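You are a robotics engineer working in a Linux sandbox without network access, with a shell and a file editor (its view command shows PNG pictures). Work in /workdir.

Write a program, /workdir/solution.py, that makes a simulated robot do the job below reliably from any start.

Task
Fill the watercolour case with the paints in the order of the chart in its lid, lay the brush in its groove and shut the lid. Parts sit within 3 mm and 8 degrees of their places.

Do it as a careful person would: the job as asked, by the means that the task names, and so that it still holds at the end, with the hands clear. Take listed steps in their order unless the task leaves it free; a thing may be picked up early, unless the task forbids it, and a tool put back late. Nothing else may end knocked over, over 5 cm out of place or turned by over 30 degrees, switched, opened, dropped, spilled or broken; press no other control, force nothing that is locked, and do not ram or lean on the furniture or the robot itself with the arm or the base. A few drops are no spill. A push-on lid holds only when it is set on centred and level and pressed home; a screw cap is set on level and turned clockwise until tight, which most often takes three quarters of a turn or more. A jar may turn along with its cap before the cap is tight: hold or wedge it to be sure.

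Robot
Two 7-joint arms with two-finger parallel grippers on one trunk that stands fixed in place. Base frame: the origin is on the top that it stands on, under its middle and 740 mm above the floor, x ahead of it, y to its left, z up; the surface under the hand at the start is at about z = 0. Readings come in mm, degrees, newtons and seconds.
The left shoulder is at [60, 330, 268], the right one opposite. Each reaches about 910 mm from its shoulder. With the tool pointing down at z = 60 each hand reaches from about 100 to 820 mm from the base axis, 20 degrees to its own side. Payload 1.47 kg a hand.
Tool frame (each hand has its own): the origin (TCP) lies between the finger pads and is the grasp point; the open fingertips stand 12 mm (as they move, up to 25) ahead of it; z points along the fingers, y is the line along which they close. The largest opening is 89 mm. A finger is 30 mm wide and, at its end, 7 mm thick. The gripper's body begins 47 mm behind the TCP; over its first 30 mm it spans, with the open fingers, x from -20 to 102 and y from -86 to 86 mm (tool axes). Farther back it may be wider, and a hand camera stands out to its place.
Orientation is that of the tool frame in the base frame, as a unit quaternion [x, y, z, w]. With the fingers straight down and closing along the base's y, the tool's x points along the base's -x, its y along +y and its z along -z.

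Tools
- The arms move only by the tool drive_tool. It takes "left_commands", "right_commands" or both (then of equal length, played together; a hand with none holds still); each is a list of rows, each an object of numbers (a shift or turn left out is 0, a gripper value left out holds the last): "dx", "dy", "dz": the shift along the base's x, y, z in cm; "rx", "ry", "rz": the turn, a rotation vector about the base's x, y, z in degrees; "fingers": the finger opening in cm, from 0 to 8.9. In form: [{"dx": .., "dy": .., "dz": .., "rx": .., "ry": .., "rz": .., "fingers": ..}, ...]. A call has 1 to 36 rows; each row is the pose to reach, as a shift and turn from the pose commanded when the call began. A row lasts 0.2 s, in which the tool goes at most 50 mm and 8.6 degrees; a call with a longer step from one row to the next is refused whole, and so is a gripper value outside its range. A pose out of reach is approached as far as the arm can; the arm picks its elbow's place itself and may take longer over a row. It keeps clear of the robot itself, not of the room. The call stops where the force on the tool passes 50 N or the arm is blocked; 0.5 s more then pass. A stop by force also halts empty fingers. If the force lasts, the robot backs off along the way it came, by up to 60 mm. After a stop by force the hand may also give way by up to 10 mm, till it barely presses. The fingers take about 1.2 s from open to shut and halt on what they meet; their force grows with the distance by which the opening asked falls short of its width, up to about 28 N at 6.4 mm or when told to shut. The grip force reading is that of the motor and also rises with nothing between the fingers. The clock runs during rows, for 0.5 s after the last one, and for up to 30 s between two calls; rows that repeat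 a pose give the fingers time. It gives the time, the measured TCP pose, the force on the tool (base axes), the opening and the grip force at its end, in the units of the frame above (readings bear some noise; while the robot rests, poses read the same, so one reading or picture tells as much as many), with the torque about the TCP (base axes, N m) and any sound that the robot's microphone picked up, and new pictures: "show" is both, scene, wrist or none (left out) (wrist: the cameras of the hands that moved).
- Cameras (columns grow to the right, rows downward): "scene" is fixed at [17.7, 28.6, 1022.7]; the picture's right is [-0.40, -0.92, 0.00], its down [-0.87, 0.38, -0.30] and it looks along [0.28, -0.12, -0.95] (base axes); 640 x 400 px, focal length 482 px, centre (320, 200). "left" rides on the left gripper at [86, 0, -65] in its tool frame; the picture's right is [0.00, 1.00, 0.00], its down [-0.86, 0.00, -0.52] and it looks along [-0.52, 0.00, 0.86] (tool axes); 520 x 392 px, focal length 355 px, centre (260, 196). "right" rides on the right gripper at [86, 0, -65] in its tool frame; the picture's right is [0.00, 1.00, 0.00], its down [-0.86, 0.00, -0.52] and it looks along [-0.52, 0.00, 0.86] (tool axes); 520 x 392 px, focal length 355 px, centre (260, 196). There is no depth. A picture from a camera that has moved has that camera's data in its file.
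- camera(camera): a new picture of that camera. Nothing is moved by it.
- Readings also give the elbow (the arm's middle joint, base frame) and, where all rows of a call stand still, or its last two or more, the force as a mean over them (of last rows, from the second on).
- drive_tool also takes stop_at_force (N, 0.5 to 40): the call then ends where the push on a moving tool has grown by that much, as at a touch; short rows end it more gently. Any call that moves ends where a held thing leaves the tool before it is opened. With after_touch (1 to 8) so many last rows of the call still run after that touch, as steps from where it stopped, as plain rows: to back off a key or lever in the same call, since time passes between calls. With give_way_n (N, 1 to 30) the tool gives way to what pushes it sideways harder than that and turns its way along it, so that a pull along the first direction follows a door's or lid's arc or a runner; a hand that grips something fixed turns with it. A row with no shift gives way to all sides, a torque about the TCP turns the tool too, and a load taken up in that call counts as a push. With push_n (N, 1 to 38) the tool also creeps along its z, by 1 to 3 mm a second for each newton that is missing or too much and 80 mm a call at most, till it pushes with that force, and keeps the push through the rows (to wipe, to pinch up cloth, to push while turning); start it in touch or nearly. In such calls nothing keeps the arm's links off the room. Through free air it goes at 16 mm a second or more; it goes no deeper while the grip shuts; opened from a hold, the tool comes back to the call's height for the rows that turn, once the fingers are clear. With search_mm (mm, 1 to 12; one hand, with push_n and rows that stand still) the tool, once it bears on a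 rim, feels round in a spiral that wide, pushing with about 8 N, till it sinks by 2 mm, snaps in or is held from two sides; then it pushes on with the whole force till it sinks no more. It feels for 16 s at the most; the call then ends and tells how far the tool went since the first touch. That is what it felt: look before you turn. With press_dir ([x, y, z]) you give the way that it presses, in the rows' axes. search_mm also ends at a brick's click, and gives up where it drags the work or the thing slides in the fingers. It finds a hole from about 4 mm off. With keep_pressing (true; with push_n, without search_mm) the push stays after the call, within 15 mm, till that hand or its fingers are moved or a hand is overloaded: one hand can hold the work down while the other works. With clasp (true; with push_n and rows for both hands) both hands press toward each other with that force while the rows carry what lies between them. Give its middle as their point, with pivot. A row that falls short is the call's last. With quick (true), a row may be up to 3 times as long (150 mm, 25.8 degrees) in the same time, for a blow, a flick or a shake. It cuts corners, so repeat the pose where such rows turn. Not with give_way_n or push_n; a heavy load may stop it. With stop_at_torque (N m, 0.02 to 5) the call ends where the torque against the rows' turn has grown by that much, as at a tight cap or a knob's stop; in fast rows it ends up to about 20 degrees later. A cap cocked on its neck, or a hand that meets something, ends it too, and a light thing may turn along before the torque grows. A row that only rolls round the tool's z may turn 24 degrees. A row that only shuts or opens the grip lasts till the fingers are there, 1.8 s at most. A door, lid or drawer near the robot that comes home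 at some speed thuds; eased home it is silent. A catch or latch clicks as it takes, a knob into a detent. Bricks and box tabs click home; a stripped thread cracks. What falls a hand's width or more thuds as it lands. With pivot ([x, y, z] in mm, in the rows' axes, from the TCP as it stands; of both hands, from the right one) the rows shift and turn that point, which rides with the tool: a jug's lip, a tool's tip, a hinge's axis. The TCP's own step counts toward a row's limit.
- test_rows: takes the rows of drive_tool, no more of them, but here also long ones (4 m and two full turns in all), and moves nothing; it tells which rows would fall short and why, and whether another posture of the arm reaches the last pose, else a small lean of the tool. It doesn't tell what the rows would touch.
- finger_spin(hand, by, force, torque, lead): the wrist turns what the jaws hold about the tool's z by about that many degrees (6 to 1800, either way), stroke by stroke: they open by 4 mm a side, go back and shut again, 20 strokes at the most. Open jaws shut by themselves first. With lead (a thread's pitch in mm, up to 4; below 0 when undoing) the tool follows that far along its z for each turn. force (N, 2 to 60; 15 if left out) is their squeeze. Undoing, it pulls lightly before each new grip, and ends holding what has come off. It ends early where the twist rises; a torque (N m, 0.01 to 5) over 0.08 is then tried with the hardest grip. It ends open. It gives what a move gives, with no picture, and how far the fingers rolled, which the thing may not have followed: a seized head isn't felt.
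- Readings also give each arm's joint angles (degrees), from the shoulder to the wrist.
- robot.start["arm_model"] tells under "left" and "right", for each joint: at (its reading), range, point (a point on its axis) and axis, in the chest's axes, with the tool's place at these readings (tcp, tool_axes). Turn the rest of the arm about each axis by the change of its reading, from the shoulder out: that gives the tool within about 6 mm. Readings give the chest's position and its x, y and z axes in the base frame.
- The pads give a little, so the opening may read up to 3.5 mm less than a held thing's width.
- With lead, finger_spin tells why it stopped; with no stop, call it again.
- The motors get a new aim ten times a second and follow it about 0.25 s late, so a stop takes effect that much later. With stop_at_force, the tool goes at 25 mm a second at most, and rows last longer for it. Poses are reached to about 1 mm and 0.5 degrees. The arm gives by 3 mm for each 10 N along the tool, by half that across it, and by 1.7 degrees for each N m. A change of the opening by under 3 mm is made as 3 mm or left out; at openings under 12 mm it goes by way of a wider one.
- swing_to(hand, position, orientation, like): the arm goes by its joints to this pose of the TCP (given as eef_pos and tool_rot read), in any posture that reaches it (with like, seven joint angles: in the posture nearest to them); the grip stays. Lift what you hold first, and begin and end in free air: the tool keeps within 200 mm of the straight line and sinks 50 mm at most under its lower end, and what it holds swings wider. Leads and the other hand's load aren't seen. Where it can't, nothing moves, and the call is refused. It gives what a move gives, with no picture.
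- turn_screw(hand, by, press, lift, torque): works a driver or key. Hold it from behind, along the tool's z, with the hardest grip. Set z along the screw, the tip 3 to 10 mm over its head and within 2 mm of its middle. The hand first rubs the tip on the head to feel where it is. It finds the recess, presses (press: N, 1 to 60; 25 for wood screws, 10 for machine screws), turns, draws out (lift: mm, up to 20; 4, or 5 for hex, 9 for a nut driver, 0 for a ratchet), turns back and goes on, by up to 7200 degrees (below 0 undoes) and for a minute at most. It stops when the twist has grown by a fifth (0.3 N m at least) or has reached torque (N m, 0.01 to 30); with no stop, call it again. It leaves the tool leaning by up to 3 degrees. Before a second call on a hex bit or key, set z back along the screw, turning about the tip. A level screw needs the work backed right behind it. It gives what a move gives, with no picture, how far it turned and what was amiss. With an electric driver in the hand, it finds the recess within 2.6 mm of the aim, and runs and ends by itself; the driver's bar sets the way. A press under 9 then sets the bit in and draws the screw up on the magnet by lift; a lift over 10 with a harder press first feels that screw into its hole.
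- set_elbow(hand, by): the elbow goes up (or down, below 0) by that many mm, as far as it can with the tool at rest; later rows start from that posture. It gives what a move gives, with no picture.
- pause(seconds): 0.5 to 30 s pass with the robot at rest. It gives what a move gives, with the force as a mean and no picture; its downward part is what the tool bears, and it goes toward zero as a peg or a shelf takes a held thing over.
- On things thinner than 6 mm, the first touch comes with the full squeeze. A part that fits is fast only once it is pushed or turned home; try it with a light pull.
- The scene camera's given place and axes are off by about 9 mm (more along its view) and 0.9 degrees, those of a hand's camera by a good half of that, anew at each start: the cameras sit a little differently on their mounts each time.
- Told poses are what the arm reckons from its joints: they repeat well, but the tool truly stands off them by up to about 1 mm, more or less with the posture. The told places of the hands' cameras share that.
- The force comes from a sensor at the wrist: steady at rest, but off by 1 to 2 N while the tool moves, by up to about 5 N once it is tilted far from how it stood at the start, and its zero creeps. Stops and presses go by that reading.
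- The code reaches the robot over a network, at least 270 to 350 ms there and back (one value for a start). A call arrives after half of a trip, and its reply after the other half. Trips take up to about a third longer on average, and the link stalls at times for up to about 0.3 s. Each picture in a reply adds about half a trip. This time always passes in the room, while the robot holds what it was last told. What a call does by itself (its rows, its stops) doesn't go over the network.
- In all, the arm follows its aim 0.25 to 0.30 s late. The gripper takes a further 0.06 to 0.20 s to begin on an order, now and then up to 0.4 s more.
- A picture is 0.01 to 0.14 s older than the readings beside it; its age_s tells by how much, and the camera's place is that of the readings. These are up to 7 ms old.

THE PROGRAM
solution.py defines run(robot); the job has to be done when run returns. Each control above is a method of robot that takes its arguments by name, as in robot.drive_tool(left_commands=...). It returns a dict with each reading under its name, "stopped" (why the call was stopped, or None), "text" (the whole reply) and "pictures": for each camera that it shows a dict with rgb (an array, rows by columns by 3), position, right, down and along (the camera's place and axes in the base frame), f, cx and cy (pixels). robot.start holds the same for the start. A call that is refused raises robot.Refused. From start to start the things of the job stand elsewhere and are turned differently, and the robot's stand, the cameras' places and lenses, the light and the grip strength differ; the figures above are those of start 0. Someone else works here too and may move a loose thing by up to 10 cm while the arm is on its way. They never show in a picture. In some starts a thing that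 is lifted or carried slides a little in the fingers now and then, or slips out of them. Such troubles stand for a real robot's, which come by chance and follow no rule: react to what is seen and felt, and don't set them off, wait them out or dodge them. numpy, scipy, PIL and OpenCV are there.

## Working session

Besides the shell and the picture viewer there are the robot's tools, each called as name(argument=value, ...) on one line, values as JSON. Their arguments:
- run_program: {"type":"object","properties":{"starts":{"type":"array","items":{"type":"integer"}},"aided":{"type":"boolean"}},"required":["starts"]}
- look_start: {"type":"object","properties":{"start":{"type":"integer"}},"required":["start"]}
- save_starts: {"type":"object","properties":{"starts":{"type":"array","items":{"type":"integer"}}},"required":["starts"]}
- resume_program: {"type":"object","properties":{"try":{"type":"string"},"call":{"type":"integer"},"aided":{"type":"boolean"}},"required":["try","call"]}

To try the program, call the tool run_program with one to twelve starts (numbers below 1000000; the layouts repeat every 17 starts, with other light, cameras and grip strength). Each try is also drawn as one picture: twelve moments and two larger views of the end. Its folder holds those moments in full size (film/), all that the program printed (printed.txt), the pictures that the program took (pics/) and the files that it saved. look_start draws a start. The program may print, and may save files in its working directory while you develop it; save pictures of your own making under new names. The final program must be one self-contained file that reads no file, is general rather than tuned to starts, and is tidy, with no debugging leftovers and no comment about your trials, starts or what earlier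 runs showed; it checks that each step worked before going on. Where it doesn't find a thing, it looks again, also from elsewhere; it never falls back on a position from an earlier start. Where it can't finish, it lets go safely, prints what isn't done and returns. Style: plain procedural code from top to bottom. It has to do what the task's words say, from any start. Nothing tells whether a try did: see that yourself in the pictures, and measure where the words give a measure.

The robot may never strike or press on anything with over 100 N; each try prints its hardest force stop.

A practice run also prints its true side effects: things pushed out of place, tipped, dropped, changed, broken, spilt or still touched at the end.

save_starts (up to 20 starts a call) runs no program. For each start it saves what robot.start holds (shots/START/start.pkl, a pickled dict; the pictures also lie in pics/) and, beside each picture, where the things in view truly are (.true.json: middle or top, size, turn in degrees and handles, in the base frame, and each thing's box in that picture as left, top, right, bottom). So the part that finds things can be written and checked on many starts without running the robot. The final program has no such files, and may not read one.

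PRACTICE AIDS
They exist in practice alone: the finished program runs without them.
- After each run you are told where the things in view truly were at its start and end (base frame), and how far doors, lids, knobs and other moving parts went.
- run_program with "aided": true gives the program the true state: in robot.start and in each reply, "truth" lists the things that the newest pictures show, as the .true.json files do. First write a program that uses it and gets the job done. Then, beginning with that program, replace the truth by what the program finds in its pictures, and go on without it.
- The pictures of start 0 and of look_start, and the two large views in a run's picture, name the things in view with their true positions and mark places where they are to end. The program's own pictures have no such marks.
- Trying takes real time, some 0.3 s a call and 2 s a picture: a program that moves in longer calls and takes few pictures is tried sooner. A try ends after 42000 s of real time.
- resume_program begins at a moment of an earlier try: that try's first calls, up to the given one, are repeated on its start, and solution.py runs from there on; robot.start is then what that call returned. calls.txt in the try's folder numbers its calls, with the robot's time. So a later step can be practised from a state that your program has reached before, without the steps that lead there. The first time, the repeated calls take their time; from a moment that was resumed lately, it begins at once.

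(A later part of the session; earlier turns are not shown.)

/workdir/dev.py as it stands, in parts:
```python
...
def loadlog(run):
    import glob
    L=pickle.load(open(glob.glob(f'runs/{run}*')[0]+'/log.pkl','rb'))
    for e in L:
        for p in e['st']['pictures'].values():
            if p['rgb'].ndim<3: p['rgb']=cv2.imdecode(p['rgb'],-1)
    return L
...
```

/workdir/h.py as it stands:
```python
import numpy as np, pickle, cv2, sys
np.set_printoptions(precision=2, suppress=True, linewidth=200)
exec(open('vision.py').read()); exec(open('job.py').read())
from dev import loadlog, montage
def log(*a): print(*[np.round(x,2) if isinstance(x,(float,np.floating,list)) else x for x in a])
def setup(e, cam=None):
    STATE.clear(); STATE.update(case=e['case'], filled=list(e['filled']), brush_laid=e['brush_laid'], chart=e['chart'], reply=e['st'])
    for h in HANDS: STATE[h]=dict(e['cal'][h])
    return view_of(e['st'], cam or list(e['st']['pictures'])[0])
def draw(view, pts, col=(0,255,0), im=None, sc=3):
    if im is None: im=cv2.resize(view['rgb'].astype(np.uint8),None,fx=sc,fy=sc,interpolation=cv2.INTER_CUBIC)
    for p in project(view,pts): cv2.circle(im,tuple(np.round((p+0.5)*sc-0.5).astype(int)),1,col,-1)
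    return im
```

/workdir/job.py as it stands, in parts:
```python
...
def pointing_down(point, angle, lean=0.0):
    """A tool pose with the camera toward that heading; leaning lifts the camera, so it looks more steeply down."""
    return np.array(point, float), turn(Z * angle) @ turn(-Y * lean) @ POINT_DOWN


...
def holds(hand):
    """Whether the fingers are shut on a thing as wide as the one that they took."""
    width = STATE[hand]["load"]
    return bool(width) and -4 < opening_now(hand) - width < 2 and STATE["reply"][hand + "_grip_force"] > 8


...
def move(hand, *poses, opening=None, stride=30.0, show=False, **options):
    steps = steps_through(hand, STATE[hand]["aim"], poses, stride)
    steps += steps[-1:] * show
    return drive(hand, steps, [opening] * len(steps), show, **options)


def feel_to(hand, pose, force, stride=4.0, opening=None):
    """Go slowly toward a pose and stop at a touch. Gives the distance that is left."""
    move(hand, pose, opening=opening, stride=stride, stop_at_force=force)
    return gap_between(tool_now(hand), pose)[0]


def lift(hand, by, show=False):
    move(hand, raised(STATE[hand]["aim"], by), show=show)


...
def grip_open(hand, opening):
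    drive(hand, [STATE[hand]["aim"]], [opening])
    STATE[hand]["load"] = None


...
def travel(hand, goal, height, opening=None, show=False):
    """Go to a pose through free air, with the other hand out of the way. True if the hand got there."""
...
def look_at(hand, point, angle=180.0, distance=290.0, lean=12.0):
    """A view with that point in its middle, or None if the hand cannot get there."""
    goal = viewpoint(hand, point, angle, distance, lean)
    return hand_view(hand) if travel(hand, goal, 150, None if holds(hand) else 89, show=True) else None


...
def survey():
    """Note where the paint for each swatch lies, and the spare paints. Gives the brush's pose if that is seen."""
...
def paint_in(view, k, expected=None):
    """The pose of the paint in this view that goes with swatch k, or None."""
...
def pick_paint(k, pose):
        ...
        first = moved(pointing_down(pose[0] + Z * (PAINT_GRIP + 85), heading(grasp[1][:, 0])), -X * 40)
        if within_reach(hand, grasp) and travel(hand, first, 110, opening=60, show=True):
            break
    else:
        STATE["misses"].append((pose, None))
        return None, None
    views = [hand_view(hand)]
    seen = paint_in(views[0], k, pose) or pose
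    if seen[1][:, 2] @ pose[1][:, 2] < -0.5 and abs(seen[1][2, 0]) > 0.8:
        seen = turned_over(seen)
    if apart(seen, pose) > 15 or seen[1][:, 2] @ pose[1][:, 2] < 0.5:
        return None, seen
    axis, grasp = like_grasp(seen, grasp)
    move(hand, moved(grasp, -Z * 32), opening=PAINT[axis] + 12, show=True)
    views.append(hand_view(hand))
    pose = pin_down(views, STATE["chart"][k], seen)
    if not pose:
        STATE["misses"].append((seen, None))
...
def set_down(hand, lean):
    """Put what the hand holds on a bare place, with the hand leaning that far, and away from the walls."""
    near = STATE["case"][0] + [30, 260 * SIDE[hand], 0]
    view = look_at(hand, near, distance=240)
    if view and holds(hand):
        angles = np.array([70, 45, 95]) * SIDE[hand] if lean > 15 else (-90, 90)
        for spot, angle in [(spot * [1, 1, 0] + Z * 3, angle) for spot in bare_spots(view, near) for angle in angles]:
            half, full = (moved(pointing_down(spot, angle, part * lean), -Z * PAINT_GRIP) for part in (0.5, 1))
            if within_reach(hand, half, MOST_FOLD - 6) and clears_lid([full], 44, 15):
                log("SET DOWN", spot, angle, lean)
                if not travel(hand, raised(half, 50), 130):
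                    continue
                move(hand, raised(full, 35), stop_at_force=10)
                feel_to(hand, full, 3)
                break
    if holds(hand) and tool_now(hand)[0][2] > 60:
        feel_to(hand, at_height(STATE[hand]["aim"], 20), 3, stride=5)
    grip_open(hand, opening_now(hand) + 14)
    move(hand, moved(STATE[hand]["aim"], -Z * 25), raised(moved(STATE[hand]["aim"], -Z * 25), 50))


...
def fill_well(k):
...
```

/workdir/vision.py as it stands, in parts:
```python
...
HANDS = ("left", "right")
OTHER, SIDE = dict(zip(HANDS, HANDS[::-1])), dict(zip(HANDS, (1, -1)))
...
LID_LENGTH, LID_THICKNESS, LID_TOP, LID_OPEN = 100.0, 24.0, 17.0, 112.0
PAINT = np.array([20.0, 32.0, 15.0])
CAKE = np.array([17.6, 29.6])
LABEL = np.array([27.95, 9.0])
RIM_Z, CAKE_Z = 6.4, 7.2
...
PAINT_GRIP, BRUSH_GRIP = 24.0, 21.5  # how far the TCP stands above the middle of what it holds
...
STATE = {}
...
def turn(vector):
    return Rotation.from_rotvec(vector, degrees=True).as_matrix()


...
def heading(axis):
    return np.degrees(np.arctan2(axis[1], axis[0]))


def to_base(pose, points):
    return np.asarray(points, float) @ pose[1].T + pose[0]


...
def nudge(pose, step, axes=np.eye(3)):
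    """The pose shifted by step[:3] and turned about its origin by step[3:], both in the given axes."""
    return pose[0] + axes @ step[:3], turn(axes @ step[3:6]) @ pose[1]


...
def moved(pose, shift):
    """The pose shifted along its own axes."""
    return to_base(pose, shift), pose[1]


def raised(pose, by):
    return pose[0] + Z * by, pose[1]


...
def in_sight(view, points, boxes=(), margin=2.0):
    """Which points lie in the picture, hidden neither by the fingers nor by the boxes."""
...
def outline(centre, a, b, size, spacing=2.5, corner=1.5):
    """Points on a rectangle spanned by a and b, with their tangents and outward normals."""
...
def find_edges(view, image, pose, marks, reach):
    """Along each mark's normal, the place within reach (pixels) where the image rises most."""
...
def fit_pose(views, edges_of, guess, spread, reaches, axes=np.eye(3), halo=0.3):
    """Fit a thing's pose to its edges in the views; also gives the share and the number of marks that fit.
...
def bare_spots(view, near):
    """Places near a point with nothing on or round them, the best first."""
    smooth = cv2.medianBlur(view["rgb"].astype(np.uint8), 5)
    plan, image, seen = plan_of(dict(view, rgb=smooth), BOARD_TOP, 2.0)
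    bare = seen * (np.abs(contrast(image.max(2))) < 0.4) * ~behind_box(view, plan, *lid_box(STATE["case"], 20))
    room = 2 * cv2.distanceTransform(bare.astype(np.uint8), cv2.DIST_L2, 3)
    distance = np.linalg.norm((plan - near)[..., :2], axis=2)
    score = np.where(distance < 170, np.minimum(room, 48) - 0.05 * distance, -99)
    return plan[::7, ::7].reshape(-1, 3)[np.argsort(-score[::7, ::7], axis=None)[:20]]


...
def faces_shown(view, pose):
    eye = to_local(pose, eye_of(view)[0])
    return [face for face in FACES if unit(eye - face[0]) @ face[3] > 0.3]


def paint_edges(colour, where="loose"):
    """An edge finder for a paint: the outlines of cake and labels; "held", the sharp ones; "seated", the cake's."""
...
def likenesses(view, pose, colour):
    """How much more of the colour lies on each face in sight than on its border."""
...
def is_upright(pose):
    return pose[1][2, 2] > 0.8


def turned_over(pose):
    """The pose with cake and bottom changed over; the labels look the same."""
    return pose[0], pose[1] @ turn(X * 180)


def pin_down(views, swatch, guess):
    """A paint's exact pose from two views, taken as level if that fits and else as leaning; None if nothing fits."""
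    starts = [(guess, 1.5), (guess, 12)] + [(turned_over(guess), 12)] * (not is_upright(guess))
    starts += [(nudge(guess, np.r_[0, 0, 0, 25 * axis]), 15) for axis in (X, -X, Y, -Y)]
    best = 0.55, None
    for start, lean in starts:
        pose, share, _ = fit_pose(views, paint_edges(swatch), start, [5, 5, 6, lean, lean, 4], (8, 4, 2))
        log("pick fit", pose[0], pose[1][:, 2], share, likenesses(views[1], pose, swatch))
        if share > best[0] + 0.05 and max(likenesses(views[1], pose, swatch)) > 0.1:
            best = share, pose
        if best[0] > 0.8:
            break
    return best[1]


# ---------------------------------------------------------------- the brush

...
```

View /workdir/runs/027_start12/film.png

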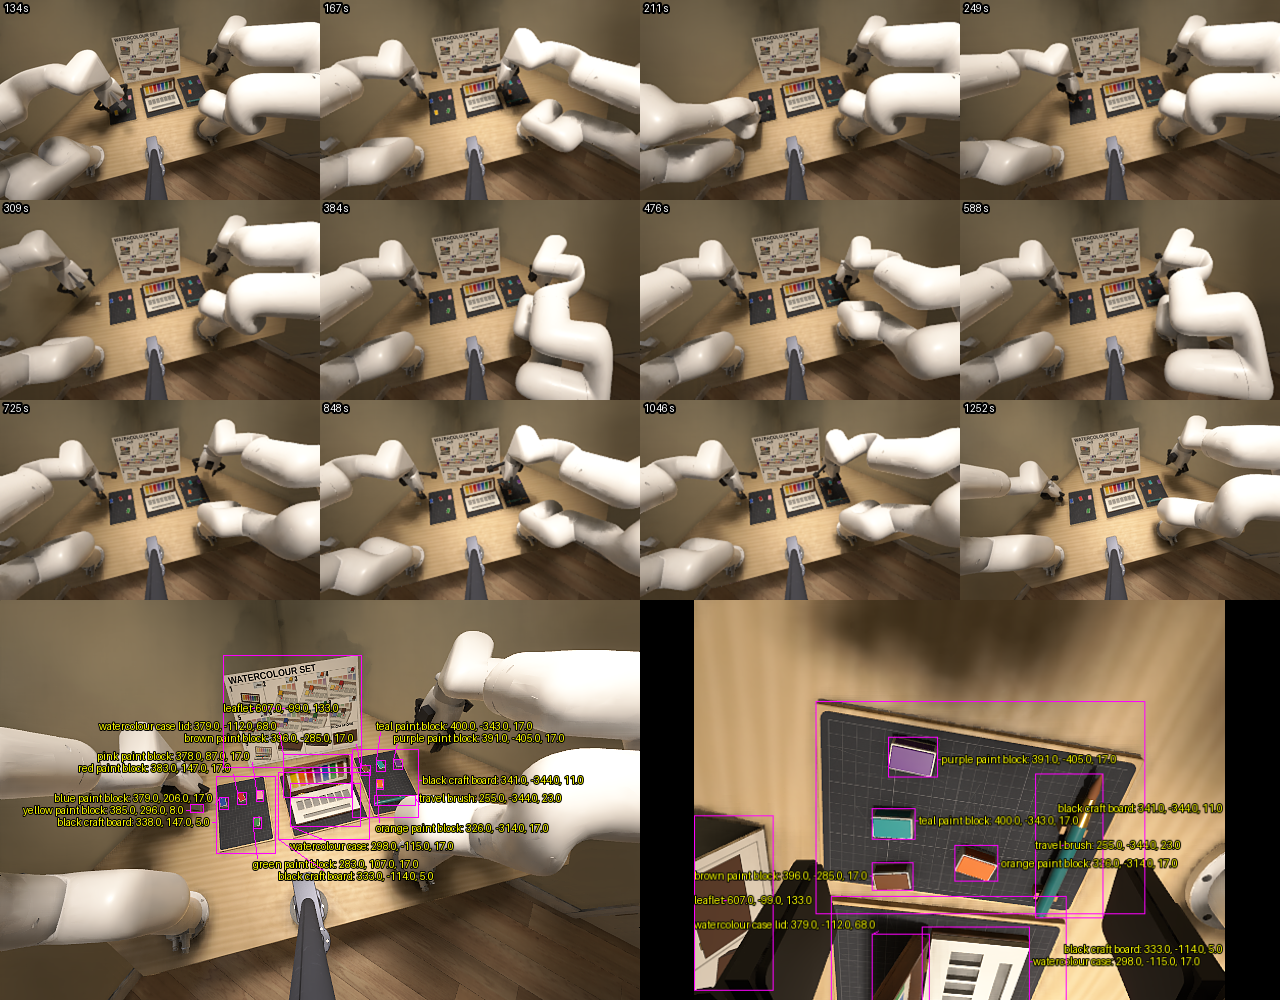

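```bash
cd /workdir && awk '($1+0>210 && $1+0<306)' runs/027_start12/log.txt | sed 's/.hardest press[^,]*,[^,]*,//; s/.stops so far: [0-9].//' | grep -v "\[ *\]" | cut -c1-330; cat > t32.py <<'E'
exec(open('h.py').read())
L=loadlog(sys.argv[1])
ims=[]
for i in map(int,sys.argv[2:]):
    v=setup(L[i]); im=cv2.resize(v['rgb'].astype(np.uint8),(520,392)); cv2.putText(im,str(i),(5,20),0,0.6,(255,255,0),2); ims.append(im)
while len(ims)%3: ims.append(ims[0]*0)
cv2.imwrite('o.png',np.vstack([np.hstack(ims[i:i+3]) for i in range(0,len(ims),3)])[...,::-1])
E
python3 t32.py 027_start12 6 7 8 9 10 11 12 13 14
```

```text
 210.8 SPOIL 0 left True True
 212.4    ! call 37 drive_tool ['left q [ 26 -44  22 181 -80  19  29]']
 212.4    pic 6 call 37 ['left'] [('yellow', [316.0, 170.0, 25.0], -90.0, 90)]
 213.9 HUNT paint 1 [346.3  170.01  96.4 ]
 213.9    ! call 38 drive_tool ['left hand out of reach, approached as far as the arm can: row 3 (row 3: joint 4 at its end (1 is at the shoulder); short by 4.0 mm and 6.0 degrees)', 'the left forearm leant on something, up to 204 N',  , 'stopped in row 3 (left hand): the arm was blocked (forearm on something outside); the comma
 216.2    ! call 39 drive_tool ['the left forearm leant on something, up to 28 N',  , 'left q [ 73 -45 -26 180 -94  52  31]']
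 217.6    ! call 40 drive_tool ['the left forearm leant on something, up to 59 N',  , 'stopped in row 5 (left hand): the arm was blocked (forearm on something outside); the commanded pose is now the measured one', 'STOPPED stopped in row 5 (left hand): the arm was blocked (forearm on something outside); the commanded pose', 'lef
 217.6    pic 7 call 40 ['left'] 
 220.2    ! call 41 drive_tool [ , 'left q [ 68 -43 -21 180 -93  49  31]']
 221.9    ! call 42 drive_tool ['the left forearm leant on something, up to 60 N',  , 'stopped in row 4 (left hand): the arm was blocked (forearm on something outside); the commanded pose is now the measured one', 'STOPPED stopped in row 4 (left hand): the arm was blocked (forearm on something outside); the commanded pose', 'lef
 223.3    ! call 43 drive_tool ['the left forearm leant on something, up to 28 N',  , 'left q [ 78 -48 -32 180 -96  57  31]']
 224.4    ! call 44 drive_tool ['the left forearm leant on something, up to 52 N',  , 'stopped in row 4 (left hand): the arm was blocked (forearm on something outside); the commanded pose is now the measured one', 'STOPPED stopped in row 4 (left hand): the arm was blocked (forearm on something outside); the commanded pose', 'lef
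 224.4    pic 8 call 44 ['left'] 
 226.7    ! call 45 drive_tool [ , 'left q [ 74 -46 -27 180 -94  53  31]']
 227.9    ! call 46 drive_tool [ , 'left q [102 -22 -57 138 -27  63 -28]']
 227.9    pic 9 call 46 ['left'] 
 230.7 seen 0 [316.55 171.46  24.72] [-0.01  1.    0.01] [0.99 0.74 0.08] [0.5 3.  5.4 8.4 9.  7.6 4.3 7.1 8.8] 33.50
 230.7    ! call 47 swing_to [ , 'left q [ 41 -12   0 139  -7  58 -44]', 'right q [-44 -30  23 150  13  59  49]']
 237.5    pic 10 call 50 ['left'] 
 239.0    pic 11 call 51 ['left'] 
 241.1 pick fit [324.84 170.16  29.92] [ 1.   -0.04  0.02] 0.74 [np.float32(0.1414446)]
 241.1 pick fit [324.47 170.44  29.57] [ 1.   -0.06  0.03] 0.70 [np.float32(0.13775113)]
 241.1 pick fit [316.55 171.46  24.72] [-1.    0.06 -0.01] 0.00 [0.]
 241.1 pick fit [316.05 171.64  23.04] [ 0.99 -0.07  0.12] 0.21 [np.float32(0.108774565)]
 241.1 pick fit [317.6  171.55  24.64] [ 0.99 -0.07  0.12] 0.34 [np.float32(0.10830407)]
 241.1 pick fit [324.94 169.42  23.58] [ 0.95 -0.01 -0.3 ] 0.53 [np.float32(0.10376476)]
 241.1 pick fit [320.75 171.22  26.28] [ 0.98 -0.06  0.2 ] 0.56 [np.float32(0.116609864)]
 244.1 pick left 0.77
 253.4    ! call 58 swing_to [ , 'left q [ 33 -26   0 153   1  52 -80]']
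 256.8    ! call 60 swing_to [ , 'left q [  32  -22   -1  149    7   57 -123]']
 258.0    pic 12 call 61 ['left'] [('yellow', [319.0, 144.0, 138.0], 95.0, 122)]
 260.1 SET DOWN [384. 294.   3.] 70 50.00
 268.9    ! call 66 swing_to [ , 'left q [ 18 -39   0 173 -10  26  19]', 'right q [-44 -30  23 150  13  59  49]']
 272.8    ! call 68 swing_to [ , 'left q [ 20 -31   0 166 -33  36  81]', 'right q [-44 -30  23 150  13  59  49]']
 278.4    ! call 71 drive_tool [ , 'left q [ 15  12  21 148 -63  62 159]']
 280.4    ! call 72 drive_tool [ , 'left q [ 15  12  21 148 -63  62 159]']
 283.5 HUNT paint 1 [382.54 290.83  74.88]
 286.0    ! call 75 drive_tool [ , 'left q [ 27 -56 -29 180 -58  25  44]']
 288.2    ! call 76 drive_tool [ , 'left q [ 46 -68 -55 169 -46  45 -11]']
 290.3    ! call 77 swing_to [ , 'left q [  3 -47  -1 170  32  38 -65]', 'right q [-44 -30  23 150  13  59  49]']
 295.0    ! call 79 swing_to [ , 'left q [  -2  -32   -1  154   26   60 -101]']
 298.4    pic 13 call 81 ['left'] [('yellow', [385.0, 296.0, 8.0], -20.0, 180)]
 300.5    pic 14 call 82 ['left'] 
 302.6 seen 0 [380.45 292.94  17.15] [ 0.01 -0.   -1.  ] [0.88 0.65 0.14] [1.1 2.6 4.5 7.4 8.  6.6 3.4 6.2 7.8] 9.17
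 302.6 HUNT paint 1 [380.45 292.94  17.15]
 302.6    pic 15 call 83 ['left'] 
 304.8    pic 16 call 84 ['left'] 
```

View /workdir/o.png

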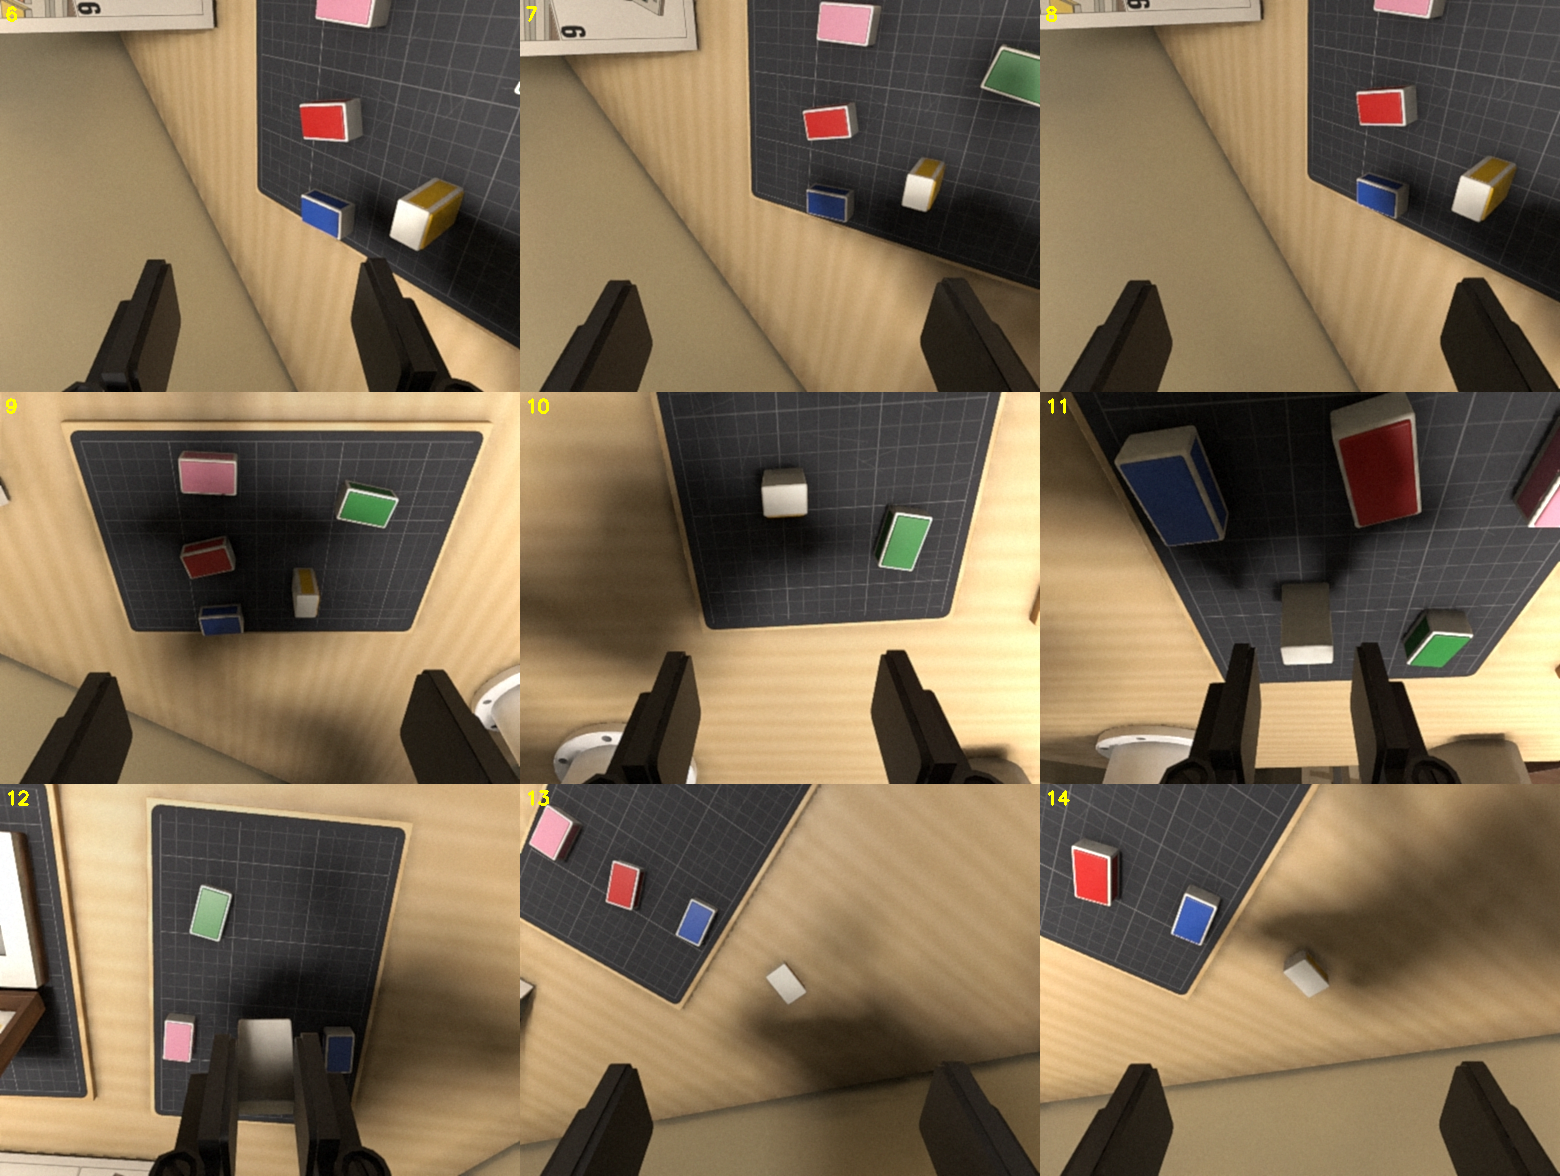

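```bash
cd /workdir && python3 - <<'E'
v=open('vision.py').read(); j=open('job.py').read()
def rep(s,a,b):
    assert s.count(a)==1,(s.count(a),a)
    return s.replace(a,b)
a=v.index('def pin_down'); b=v.index('# ---------------------------------------------------------------- the brush')
v=v[:a]+'''def tipped_edges(colour):
    """An edge finder for a paint that has tipped over: also the outline of the white side that is uppermost."""
    def edges_of(view, pose, reach):
        up = np.abs(pose[1][2]).argmax()
        middle = np.eye(3)[up] * np.sign(pose[1][2, up]) * PAN[up] / 2 + Z * (RIM_Z - PAN[2] / 2)
        marks = outline(middle, *np.delete(np.eye(3), up, 0), np.delete(PAN, up), 1.3)
        marks = marks[in_sight(view, to_base(pose, marks[:, 0]))]
        return paint_edges(colour)(view, pose, reach) + [find_edges(view, -view["rgb"][..., 2], pose, marks, reach)]
    return edges_of


def pin_down(views, swatch, guess):
    """A paint's exact pose from two views, taken as level if that fits and else as leaning; None if nothing fits."""
    tipped = not is_upright(guess)
    starts = [(guess, 1.5), (guess, 12)] + [(turned_over(guess), 12)] * (abs(guess[1][2, 2]) < 0.5)
    starts += [(nudge(guess, np.r_[0, 0, 0, 25 * axis]), 15) for axis in (X, -X, Y, -Y)]
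    best = 0.55, None
    for start, lean in starts:
        pose, share, _ = fit_pose(views, (tipped_edges if tipped else paint_edges)(swatch), start,
                                  [5, 5, 6, lean, lean, 4], (24, 14) * tipped + (8, 4, 2))
        coloured = max(likenesses(views[1], pose, swatch)) > 0.1 or tipped and not faces_shown(views[1], pose)
        log("pick fit", pose[0], pose[1][:, 2], share, likenesses(views[1], pose, swatch))
        if share > best[0] + 0.05 and coloured:
            best = share, pose
        if best[0] > 0.8 + 0.1 * tipped:
            break
    return best[1]


'''+v[b:]
v=rep(v,"PAINT = np.array([20.0, 32.0, 15.0])\n","PAINT, PAN = np.array([20.0, 32.0, 15.0]), np.array([20.0, 32.0, 13.9])\n")
v=rep(v,"np.where(distance < 170, np.minimum(room, 48) - 0.05 * distance, -99)","np.minimum(room, 38) - 0.08 * distance")
j=rep(j,"near = STATE[\"case\"][0] + [30, 260 * SIDE[hand], 0]","near = STATE[\"case\"][0] + [0, 240 * SIDE[hand], 0]")
j=rep(j,'''    view = look_at(hand, near, distance=240)
    if view and holds(hand):''','''    view, way_back = look_at(hand, near, distance=240), []
    if view and holds(hand):''')
j=rep(j,'''                move(hand, raised(full, 35), stop_at_force=10)
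                feel_to(hand, full, 3)
''','''                way_back = [raised(half, 60), pointing_down(spot + Z * 100, angle)]
                move(hand, raised(full, 35), stop_at_force=10)
                feel_to(hand, full, 3)
''')
j=rep(j,'''    move(hand, moved(STATE[hand]["aim"], -Z * 25), raised(moved(STATE[hand]["aim"], -Z * 25), 50))
''','''    back = moved(STATE[hand]["aim"], -Z * 25)
    move(hand, back, raised(back, 25), *way_back)
''')
open('vision.py','w').write(v); open('job.py','w').write(j)
E
grep -n "pic \|pick fit\|seen 3" runs/026_start12/log.txt | awk '$2+0>520' | cut -c1-120 | grep -v "pick fit" | head -60
cat > t33.py <<'E'
exec(open('h.py').read())
def test(run,k,h,a,b):
    L=loadlog(run)
    def S(i):
        v=setup(L[i]); STATE.update(spares=[],misses=[],places={}); return v
    global log
    keep=log; log=lambda *a:None
    pose=paint_in(S(h),k); v0=S(a); v1=S(b); seen=paint_in(v0,k,pose) or pose
    log=keep
    print('==',run,h,a,b,'guess',seen[0],seen[1][:,2])
    r=pin_down([v0,v1],STATE['chart'][k],seen)
    print('  ->',r and (r[0],r[1][:,2]))
if __name__=='__main__':
    test('027_start12',0,9,10,11)
    test('025_start12',2,23,24,25); test('025_start12',2,25,26,27)
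    test('025_start12',5,194,195,196); test('025_start12',5,201,202,203)
E
python3 t33.py
```

```text
261: 523.3    pic 39 call 194 ['right'] [('purple', [312.0, -244.0, 18.0], 92.0, 98), ('brown', [396.0, -286.0, 17.0], -
274: 543.8    pic 40 call 205 ['right'] 
275: 545.3 seen 3 [ 311.9  -246.68   17.58] [-1. -0.  0.] [0.39 0.23 0.56] [6.7 5.7 5.  0.6 2.8 4.9 4.3 4.2 4.4] 23.07
278: 546.8    pic 41 call 207 ['right'] 
279: 548.9 seen 3 [ 312.3  -246.52   14.97] [-1.   -0.    0.01] [0.41 0.25 0.6 ] [6.6 5.7 5.1 0.7 2.8 5.  4.4 4.2 4.5] 2
281: 548.9    pic 42 call 208 ['right'] 
290: 550.8    pic 43 call 209 ['right'] 
291: 554.5 seen 3 [ 311.87 -246.6    18.2 ] [-1.   -0.    0.01] [0.38 0.21 0.52] [6.8 5.6 4.9 0.5 3.  4.9 4.2 4.2 4.6] 2
293: 554.5    pic 44 call 210 ['right'] 
294: 557.0 seen 3 [ 312.22 -246.24   15.35] [-1.   -0.    0.01] [0.46 0.28 0.66] [6.5 5.7 5.1 0.9 2.8 5.1 4.6 4.1 4.5] 2
296: 557.0    pic 45 call 211 ['right'] 
310: 564.1    pic 46 call 216 ['right'] 
311: 567.0 seen 3 [ 311.77 -246.43   18.39] [-1.   -0.    0.01] [0.44 0.25 0.59] [6.5 5.5 4.9 0.6 3.  5.  4.3 3.9 4.6] 2
323: 585.3    pic 47 call 227 ['right'] 
324: 588.0 seen 3 [ 310.68 -244.59   19.29] [-0.97 -0.17  0.17] [0.39 0.2  0.5 ] [6.8 5.5 4.7 0.6 3.4 5.  4.1 4.1 4.8] 1
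326: 588.0    pic 48 call 228 ['right'] 
333: 594.6    pic 49 call 232 ['right'] [('purple', [317.0, -381.0, 147.0], 89.0, 90), ('brush', [256.0, -345.0, 23.0], 
364: 644.0    pic 50 call 260 ['right'] [('purple', [328.0, -482.0, 10.0], -180.0, 90)]
365: 645.6 seen 3 [ 326.84 -482.29   15.09] [-1. -0.  0.] [0.4  0.24 0.57] [6.7 5.7 5.  0.6 2.7 4.9 4.3 4.1 4.4] 21.84
374: 657.3    pic 51 call 268 ['right'] 
375: 659.6 seen 3 [ 328.93 -482.14   11.4 ] [-1.  0. -0.] [0.38 0.24 0.55] [6.7 5.7 5.  0.7 2.7 4.8 4.2 4.2 4.3] 23.94
377: 659.6    pic 52 call 269 ['right'] 
394: 676.9    pic 53 call 278 ['right'] [('purple', [316.0, -382.0, 147.0], -149.0, 122)]
420: 720.8    pic 54 call 301 ['right'] [('purple', [340.0, -535.0, 10.0], -101.0, 90)]
421: 722.7 seen 3 [ 337.65 -534.16   16.65] [-1.    0.01  0.  ] [0.37 0.19 0.46] [6.9 5.5 4.7 0.8 3.4 4.9 4.  4.3 4.8] 2
433: 739.5    pic 55 call 312 ['right'] 
434: 741.7 seen 3 [ 340.19 -534.71   11.64] [-1.  0.  0.] [0.4  0.25 0.59] [6.7 5.7 5.1 0.7 2.7 4.9 4.4 4.2 4.4] 24.77
436: 741.7    pic 56 call 313 ['right'] 
443: 743.6 seen 3 [ 341.55 -525.71   16.16] [-1.   -0.   -0.02] [0.37 0.17 0.44] [7.  5.5 4.6 1.  3.7 5.  3.9 4.5 5. ] 1
450: 753.9    pic 57 call 319 ['right'] 
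451: 755.6 seen 3 [ 339.98 -535.86   11.41] [-1. -0.  0.] [0.38 0.17 0.48] [7.  5.7 4.8 0.7 3.6 5.2 4.2 4.4 5. ] 24.50
453: 755.6    pic 58 call 320 ['right'] 
454: 757.4 seen 3 [ 339.69 -535.72   11.23] [-1. -0.  0.] [0.39 0.19 0.48] [6.8 5.5 4.7 0.7 3.5 5.  4.1 4.2 4.9] 23.90
456: 757.4    pic 59 call 321 ['right'] 
465: 768.6    pic 60 call 327 ['right'] [('purple', [316.0, -382.0, 146.0], -149.0, 78)]
490: 810.1    pic 61 call 349 ['right'] [('purple', [327.0, -488.0, 10.0], 90.0, 90)]
491: 812.0 seen 3 [ 325.52 -488.05   16.24] [-1.    0.01 -0.  ] [0.37 0.21 0.5 ] [6.8 5.6 4.8 0.7 3.  4.8 4.  4.2 4.5] 2
506: 832.9    pic 62 call 363 ['right'] 
507: 834.6 seen 3 [ 327.69 -487.07   11.35] [-1.  0. -0.] [0.41 0.26 0.61] [6.6 5.7 5.1 0.7 2.7 5.  4.4 4.2 4.4] 25.03
509: 834.6    pic 63 call 364 ['right'] 
525: 859.0    pic 64 call 377 ['right'] [('purple', [316.0, -382.0, 146.0], -150.0, 58)]
551: 902.0    pic 65 call 400 ['right'] [('purple', [341.0, -537.0, 8.0], -64.0, 180)]
553: 903.8    pic 66 call 401 ['right'] 
554: 905.9 seen 3 [ 334.62 -535.52   15.89] [-0.    0.01 -1.  ] [0.43 0.26 0.5 ] [6.  5.  4.3 1.1 3.2 4.4 3.5 3.5 4.4] 1
556: 905.9    pic 67 call 402 ['right'] 
558: 908.5    pic 68 call 403 ['right'] 
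567: 910.3    pic 69 call 404 ['right'] 
569: 914.1    pic 70 call 405 ['right'] 
580: 932.0    pic 71 call 415 ['right'] 
581: 933.5 seen 3 [ 340.81 -533.32   12.18] [-0.   -0.01 -1.  ] [0.34 0.13 0.38] [7.5 5.7 4.6 1.5 4.1 5.2 3.9 5.3 5.4] 1
590: 946.4    pic 72 call 423 ['right'] 
592: 948.4    pic 73 call 424 ['right'] 
601: 950.4    pic 74 call 425 ['right'] 
604: 956.2    pic 75 call 427 ['right'] 
616: 975.2    pic 76 call 438 ['right'] 
626: 991.8    pic 77 call 447 ['right'] 
628: 994.3    pic 78 call 448 ['right'] 
== 027_start12 9 10 11 guess [316.55 171.46  24.72] [ 1.   -0.06  0.01]Traceback (most recent call last):
  File "/workdir/t33.py", line 14, in <module>
    test('027_start12',0,9,10,11)
    ~~~~^^^^^^^^^^^^^^^^^^^^^^^^^
  File "/workdir/t33.py", line 11, in test
    r=pin_down([v0,v1],STATE['chart'][k],seen)
  File "<string>", line 567, in pin_down
TypeError: can't multiply sequence by non-int of type 'numpy.bool'
```

```bash
cd /workdir && python3 - <<'E'
v=open('vision.py').read()
v=v.replace("[(turned_over(guess), 12)] * (abs(guess[1][2, 2]) < 0.5)","[(turned_over(guess), 12)] * int(abs(guess[1][2, 2]) < 0.5)")
open('vision.py','w').write(v)
E
cat >> t33.py <<'E'
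    for h,a,b in ((40,41,42),(43,44,45),(46,47,48),(50,51,52),(54,55,56),(61,62,63),(66,67,68),(71,72,73)): test('026_start12',3,h,a,b)
E
python3 t33.py | sed 's/np.float32//g'
```

```text
== 027_start12 9 10 11 guess [316.55 171.46  24.72] [ 1.   -0.06  0.01]
pick fit [317.06 170.11  24.93] [ 1.   -0.01 -0.  ] 0.64 [0.07]
pick fit [318.18 170.77  25.23] [ 1.   -0.01  0.06] 0.66 [0.1]
pick fit [315.7  170.17  24.94] [-1.    0.    0.02] 1.0 [0.]
  -> (array([315.7 , 170.17,  24.94]), array([-1.  ,  0.  ,  0.02]))
== 025_start12 23 24 25 guess [ 311.12 -115.04   29.24] [-0.23  0.97 -0.  ]
pick fit [ 312.29 -113.42   33.02] [-0.24  0.97  0.01] 0.46 [0.52 0.57]
pick fit [ 313.19 -113.48   33.  ] [-0.29  0.96 -0.02] 0.78 [0.74 0.93]
pick fit [ 313.71 -115.37   33.56] [ 0.27 -0.94  0.19] 0.68 [0.92]
pick fit [ 312.38 -109.44   39.11] [-0.39  0.9   0.21] 0.52 [0.33]
pick fit [ 313.19 -113.5    32.99] [-0.29  0.96 -0.03] 0.78 [0.74 0.93]
pick fit [ 308.18 -112.86   37.18] [-0.16  0.99  0.04] 0.47 [ 0.31 -0.28]
pick fit [ 313.2  -113.49   33.  ] [-0.29  0.96 -0.03] 0.78 [0.74 0.93]
  -> (array([ 313.19, -113.48,   33.  ]), array([-0.29,  0.96, -0.02]))
== 025_start12 25 26 27 guess [ 311.43 -116.38   27.23] [-0.22  0.98 -0.  ]
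pick fit [ 312.67 -114.     32.84] [-0.22  0.98  0.  ] 0.53 [0.54 0.83]
pick fit [ 313.54 -114.03   33.11] [-0.29  0.96 -0.01] 0.75 [0.59 0.91]
pick fit [ 313.6  -114.96   32.14] [ 0.28 -0.96  0.02] 0.72 [0.91]
pick fit [ 313.55 -113.99   33.13] [-0.29  0.96 -0.01] 0.75 [0.59 0.91]
pick fit [ 313.53 -114.14   33.13] [-0.29  0.96 -0.02] 0.76 [0.57 0.91]
pick fit [ 313.54 -114.01   33.11] [-0.29  0.96 -0.01] 0.75 [0.59 0.91]
pick fit [ 313.54 -114.11   33.13] [-0.29  0.96 -0.02] 0.76 [0.58 0.91]
  -> (array([ 313.54, -114.03,   33.11]), array([-0.29,  0.96, -0.01]))
== 025_start12 194 195 196 guess [308.22  72.95  16.02] [ 0. -0. -1.]
pick fit [308.01  73.33  16.13] [-0.    0.01 -1.  ] 1.0 [0.47]
  -> (array([308.01,  73.33,  16.13]), array([-0.  ,  0.01, -1.  ]))
== 025_start12 201 202 203 guess [316.97 148.61  13.88] [-0.02 -0.   -1.  ]
pick fit [313.23 148.46  16.95] [ 0. -0. -1.] 0.98 [0.43]
  -> (array([313.23, 148.46,  16.95]), array([ 0., -0., -1.]))
== 026_start12 40 41 42 guess [ 312.3  -246.52   14.97] [-0.81  0.58  0.01]
pick fit [ 311.47 -245.01   19.31] [-0.81  0.59  0.03] 0.36 [-0.02  0.11]
pick fit [ 309.85 -242.32   18.03] [-0.85  0.46  0.25] 0.54 [0.01]
pick fit [ 311.72 -243.35   18.78] [ 0.86 -0.5  -0.12] 0.86 [0.35]
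pick fit [ 309.52 -241.23   21.54] [-0.88  0.41  0.24] 0.38 [-0.11]
pick fit [ 310.22 -242.58   19.47] [-0.86  0.48  0.18] 0.48 [0.   0.32]
pick fit [ 309.65 -241.97   18.62] [-0.86  0.44  0.26] 0.53 [0.01]
pick fit [ 310.28 -242.62   19.45] [-0.86  0.48  0.17] 0.47 [0.   0.33]
  -> (array([ 311.72, -243.35,   18.78]), array([ 0.86, -0.5 , -0.12]))
== 026_start12 43 44 45 guess [ 312.22 -246.24   15.35] [-0.82  0.58  0.01]
pick fit [ 311.24 -245.18   18.59] [-0.8   0.6   0.02] 0.32 [-0.01  0.1 ]
pick fit [ 309.85 -242.24   17.67] [-0.85  0.47  0.24] 0.46 [0.01]
pick fit [ 311.7  -243.4    18.24] [ 0.85 -0.51 -0.11] 0.94 [0.35]
  -> (array([ 311.7 , -243.4 ,   18.24]), array([ 0.85, -0.51, -0.11]))
== 026_start12 46 47 48 guess [ 310.68 -244.59   19.29] [-0.85  0.5   0.17]
pick fit [ 310.72 -244.05   18.43] [-0.85  0.49  0.18] 0.63 [0.43]
pick fit [ 309.45 -243.15   18.98] [-0.84  0.44  0.32] 0.6 [0.43]
pick fit [ 310.98 -244.1    18.5 ] [ 0.85 -0.5  -0.16] 0.92 [0.43]
  -> (array([ 310.98, -244.1 ,   18.5 ]), array([ 0.85, -0.5 , -0.16]))
== 026_start12 50 51 52 guess [ 328.93 -482.14   11.4 ] [ 1.    0.01 -0.  ]
pick fit [ 330.4  -482.12   10.33] [ 1.   -0.    0.07] 0.57 [-0.05  0.38]
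pick fit [ 330.53 -482.15   10.36] [1.   0.   0.07] 0.58 [-0.05  0.36]
pick fit [ 328.3  -482.15    9.71] [-1.   -0.    0.02] 0.98 [0.44]
  -> (array([ 328.3 , -482.15,    9.71]), array([-1.  , -0.  ,  0.02]))
== 026_start12 54 55 56 guess [ 340.19 -534.71   11.64] [0.2  0.98 0.  ]
pick fit [ 341.04 -533.22   10.59] [0.19 0.98 0.07] 0.54 [0.03 0.35]
pick fit [ 340.98 -532.93   10.62] [0.19 0.98 0.1 ] 0.51 [0.03 0.32]
pick fit [ 340.73 -535.09    9.98] [-0.2  -0.98 -0.01] 0.82 [0.4]
pick fit [ 340.32 -537.55    1.02] [0.06 0.44 0.89] 0.42 [-0.05  0.02]
pick fit [ 340.98 -532.91   10.61] [0.19 0.98 0.1 ] 0.52 [0.03 0.32]
pick fit [ 340.98 -532.9    10.62] [0.19 0.98 0.1 ] 0.52 [0.03 0.32]
pick fit [ 340.98 -532.9    10.62] [0.19 0.98 0.1 ] 0.51 [0.03 0.32]
  -> (array([ 340.73, -535.09,    9.98]), array([-0.2 , -0.98, -0.01]))
== 026_start12 61 62 63 guess [ 327.69 -487.07   11.35] [ 0.  1. -0.]
pick fit [ 327.94 -487.22    9.65] [-0.01  1.   -0.  ] 0.79 [0.35 0.42]
pick fit [ 327.95 -487.22    9.65] [-0.01  1.   -0.  ] 0.79 [0.35 0.42]
pick fit [ 327.87 -488.79    8.9 ] [ 0.   -1.    0.05] 0.66 [0.44]
pick fit [ 327.74 -490.91    2.38] [0.03 0.51 0.86] 0.48 [ 0.05 -0.14]
pick fit [ 327.95 -487.23    9.65] [-0.01  1.   -0.  ] 0.79 [0.35 0.42]
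pick fit [ 327.94 -487.22    9.66] [-0.01  1.   -0.  ] 0.79 [0.35 0.42]
pick fit [ 327.95 -487.22    9.66] [-0.01  1.   -0.  ] 0.79 [0.35 0.42]
  -> (array([ 327.94, -487.22,    9.65]), array([-0.01,  1.  , -0.  ]))
== 026_start12 66 67 68 guess [ 334.62 -535.52   15.89] [-0.01 -0.   -1.  ]
pick fit [ 341.08 -536.34    6.81] [ 0.01  0.01 -1.  ] 0.96 [0.]
  -> (array([ 341.08, -536.34,    6.81]), array([ 0.01,  0.01, -1.  ]))
== 026_start12 71 72 73 guess [ 340.81 -533.32   12.18] [ 0.01  0.   -1.  ]
pick fit [ 340.57 -536.32    7.02] [ 0.01 -0.   -1.  ] 0.93 [0.]
  -> (array([ 340.57, -536.32,    7.02]), array([ 0.01, -0.  , -1.  ]))
```

```bash
cd /workdir && python3 - <<'E'
v=open('vision.py').read(); j=open('job.py').read()
def rep(s,a,b):
    assert s.count(a)==1,(s.count(a),a)
    return s.replace(a,b)
a=v.index('    best = 0.55, None\n    for start, lean in starts'); b=v.index('    return best[1]\n\n\n# ---------------------------------------------------------------- the brush')
v=v[:a]+'''    best = 0.65, None
    for start, lean in starts:
        pose, share, _ = fit_pose(views, (tipped_edges if tipped else paint_edges)(swatch), start,
                                  [5, 5, 6, lean, lean, 4], (24, 14) * tipped + (8, 4, 2))
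        coloured = sum(gap > 0.1 for gap in likenesses(views[1], pose, swatch))
        log("pick fit", pose[0], pose[1][:, 2], share, coloured)
        if share + 0.1 * coloured > best[0] + 0.05 and (coloured or tipped and not faces_shown(views[1], pose)):
            best = share + 0.1 * coloured, pose
        if best[0] > 0.94:
            break
'''+v[b:]
v=rep(v,'''def turned_over(pose):
    """The pose with cake and bottom changed over; the labels look the same."""
    return pose[0], pose[1] @ turn(X * 180)
''','''def turned_over(pose):
    """A paint whose cake faces sideways may lie the other way round: the labels and the ends look the same."""
    return (pose[0], pose[1] @ turn(X * 180)) if abs(pose[1][2, 2]) < 0.5 else pose
''')
v=rep(v,"[(turned_over(guess), 12)] * int(abs(guess[1][2, 2]) < 0.5)","[(turned_over(guess), 12)] * tipped")
j=rep(j,"    if seen[1][:, 2] @ pose[1][:, 2] < -0.5 and abs(seen[1][2, 0]) > 0.8:\n","    if seen[1][:, 2] @ pose[1][:, 2] < 0:\n")
open('vision.py','w').write(v); open('job.py','w').write(j)
E
python3 t33.py | grep -v "pick fit"
cat > snip.txt <<'E'
brush = survey()
real, real_grasps = place_paint, grasps_for
case = STATE["case"]
def leaning(pose):
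    return [(axis, moved(pointing_down(pose[0], heading(tool[1][:, 0]), -20), -Z * PAINT_GRIP)) for axis, tool in real_grasps(pose) if axis == STATE["axis"]]
def spoil(hand, k, grip):
    globals().update(place_paint=real, grasps_for=real_grasps)
    plan = {2: (to_base(case, (8, -5, 40)), 25), 4: ((300, 22, 45), 25), 5: ((330, 170, 60), 30), 6: (to_base(case, (60, -15, 50)), 25)}.get(k)
    log("SPOIL", k, hand)
    if not plan:
        set_down(hand, 50)
        return False
    travel(hand, moved(pointing_down(plan[0], -90 * SIDE[hand], plan[1]), -Z * PAINT_GRIP), 130)
    grip_open(hand, 60)
    lift(hand, 60, show=True)
    return False
for k in range(7):
    globals().update(place_paint=spoil, grasps_for=leaning)
    STATE["axis"] = 0 if k == 1 else 1
    try:
        fill_well(k)
    except RuntimeError as e:
        log("FAILED", k, e)
        for hand in HANDS:
            if holds(hand): set_down(hand, 0)
        break
E
python3 mkresume.py 021_start12 13 snip.txt
```

```text
== 027_start12 9 10 11 guess [316.55 171.46  24.72] [ 1.   -0.06  0.01]
  -> (array([315.7 , 170.17,  24.94]), array([-1.  ,  0.  ,  0.02]))
== 025_start12 23 24 25 guess [ 311.12 -115.04   29.24] [-0.23  0.97 -0.  ]
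  -> (array([ 313.19, -113.48,   33.  ]), array([-0.29,  0.96, -0.02]))
== 025_start12 25 26 27 guess [ 311.43 -116.38   27.23] [-0.22  0.98 -0.  ]
  -> (array([ 313.54, -114.03,   33.11]), array([-0.29,  0.96, -0.01]))
== 025_start12 194 195 196 guess [308.22  72.95  16.02] [ 0. -0. -1.]
  -> (array([308.01,  73.33,  16.13]), array([-0.  ,  0.01, -1.  ]))
== 025_start12 201 202 203 guess [316.97 148.61  13.88] [-0.02 -0.   -1.  ]
  -> (array([313.23, 148.46,  16.95]), array([ 0., -0., -1.]))
== 026_start12 40 41 42 guess [ 312.3  -246.52   14.97] [-0.81  0.58  0.01]
  -> (array([ 311.72, -243.35,   18.78]), array([ 0.86, -0.5 , -0.12]))
== 026_start12 43 44 45 guess [ 312.22 -246.24   15.35] [-0.82  0.58  0.01]
  -> (array([ 311.7 , -243.4 ,   18.24]), array([ 0.85, -0.51, -0.11]))
== 026_start12 46 47 48 guess [ 310.68 -244.59   19.29] [-0.85  0.5   0.17]
  -> (array([ 310.98, -244.1 ,   18.5 ]), array([ 0.85, -0.5 , -0.16]))
== 026_start12 50 51 52 guess [ 328.93 -482.14   11.4 ] [ 1.    0.01 -0.  ]
  -> (array([ 328.3 , -482.15,    9.71]), array([-1.  , -0.  ,  0.02]))
== 026_start12 54 55 56 guess [ 340.19 -534.71   11.64] [0.2  0.98 0.  ]
  -> (array([ 340.73, -535.09,    9.98]), array([-0.2 , -0.98, -0.01]))
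== 026_start12 61 62 63 guess [ 327.69 -487.07   11.35] [ 0.  1. -0.]
  -> (array([ 327.94, -487.22,    9.65]), array([-0.01,  1.  , -0.  ]))
== 026_start12 66 67 68 guess [ 334.62 -535.52   15.89] [-0.01 -0.   -1.  ]
  -> (array([ 341.08, -536.34,    6.81]), array([ 0.01,  0.01, -1.  ]))
== 026_start12 71 72 73 guess [ 340.81 -533.32   12.18] [ 0.01  0.   -1.  ]
  -> (array([ 340.57, -536.32,    7.02]), array([ 0.01, -0.  , -1.  ]))
resume at call 63
```

resume_program(try="021_start12", call=63, aided=true)

```text
start 12: the program ran to its end; ended at 1374 s after 632 calls; force stops 0; side effects: none; picture: runs/028_start12/film.png
truly, at the start (base frame, mm): watercolour case middle [298.0, -115.0, 17.0], turned -88.0 degrees; yellow paint block middle [289.0, 182.0, 17.0], turned -84.0 degrees; orange paint block middle [326.0, -314.0, 17.0], turned -102.0 degrees; red paint block middle [383.0, 147.0, 17.0], turned -76.0 degrees; purple paint block middle [391.0, -405.0, 17.0], turned -93.0 degrees; blue paint block middle [379.0, 206.0, 17.0], turned -85.0 degrees; green paint block middle [283.0, 107.0, 17.0], turned -102.0 degrees; brown paint block middle [396.0, -285.0, 17.0], turned -76.0 degrees; travel brush middle [255.0, -344.0, 23.0], turned -91.0 degrees; leaflet middle [607.0, -99.0, 133.0], turned -90.0 degrees; watercolour case lid middle [379.0, -112.0, 68.0], turned to 112.0 degrees (shut 0.0, open 112.0); pink paint block middle [378.0, 87.0, 17.0], turned -93.0 degrees; black craft board middle [333.0, -114.0, 5.0], turned -88.0 degrees; teal paint block middle [400.0, -343.0, 17.0], turned -83.0 degrees; black craft board middle [341.0, -344.0, 11.0], turned -90.0 degrees; black craft board middle [338.0, 147.0, 5.0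], turned -90.0 degrees
truly, at the end (base frame, mm): watercolour case middle [298.0, -115.0, 17.0], turned -88.0 degrees; yellow paint block middle [306.0, -37.0, 27.0], turned -88.0 degrees; orange paint block middle [307.0, -63.0, 27.0], turned 92.0 degrees; red paint block middle [308.0, -89.0, 27.0], turned -88.0 degrees; purple paint block middle [309.0, -114.0, 27.0], turned 92.0 degrees; blue paint block middle [310.0, -141.0, 27.0], turned -88.0 degrees; green paint block middle [311.0, -166.0, 27.0], turned -88.0 degrees; brown paint block middle [312.0, -193.0, 27.0], turned 92.0 degrees; travel brush middle [255.0, -344.0, 23.0], turned -91.0 degrees; watercolour case lid middle [379.0, -112.0, 68.0], turned to 112.0 degrees (shut 0.0, open 112.0); black craft board middle [333.0, -114.0, 5.0], turned -88.0 degrees; black craft board middle [341.0, -344.0, 11.0], turned -90.0 degrees; black craft board middle [338.0, 147.0, 5.0], turned -90.0 degrees; teal paint block middle [400.0, -343.0, 17.0], turned -83.0 degrees; pink paint block middle [378.0, 87.0, 17.0], turned -93.0 degrees; leaflet middle [607.0, -99.0, 133.0], turned -90.0 degrees
truly, parts that move: watercolour case lid turns from 0 (shut) to 112 (open) degrees: 112 at the start, 112 to 112 on the way, 112 at the end
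```

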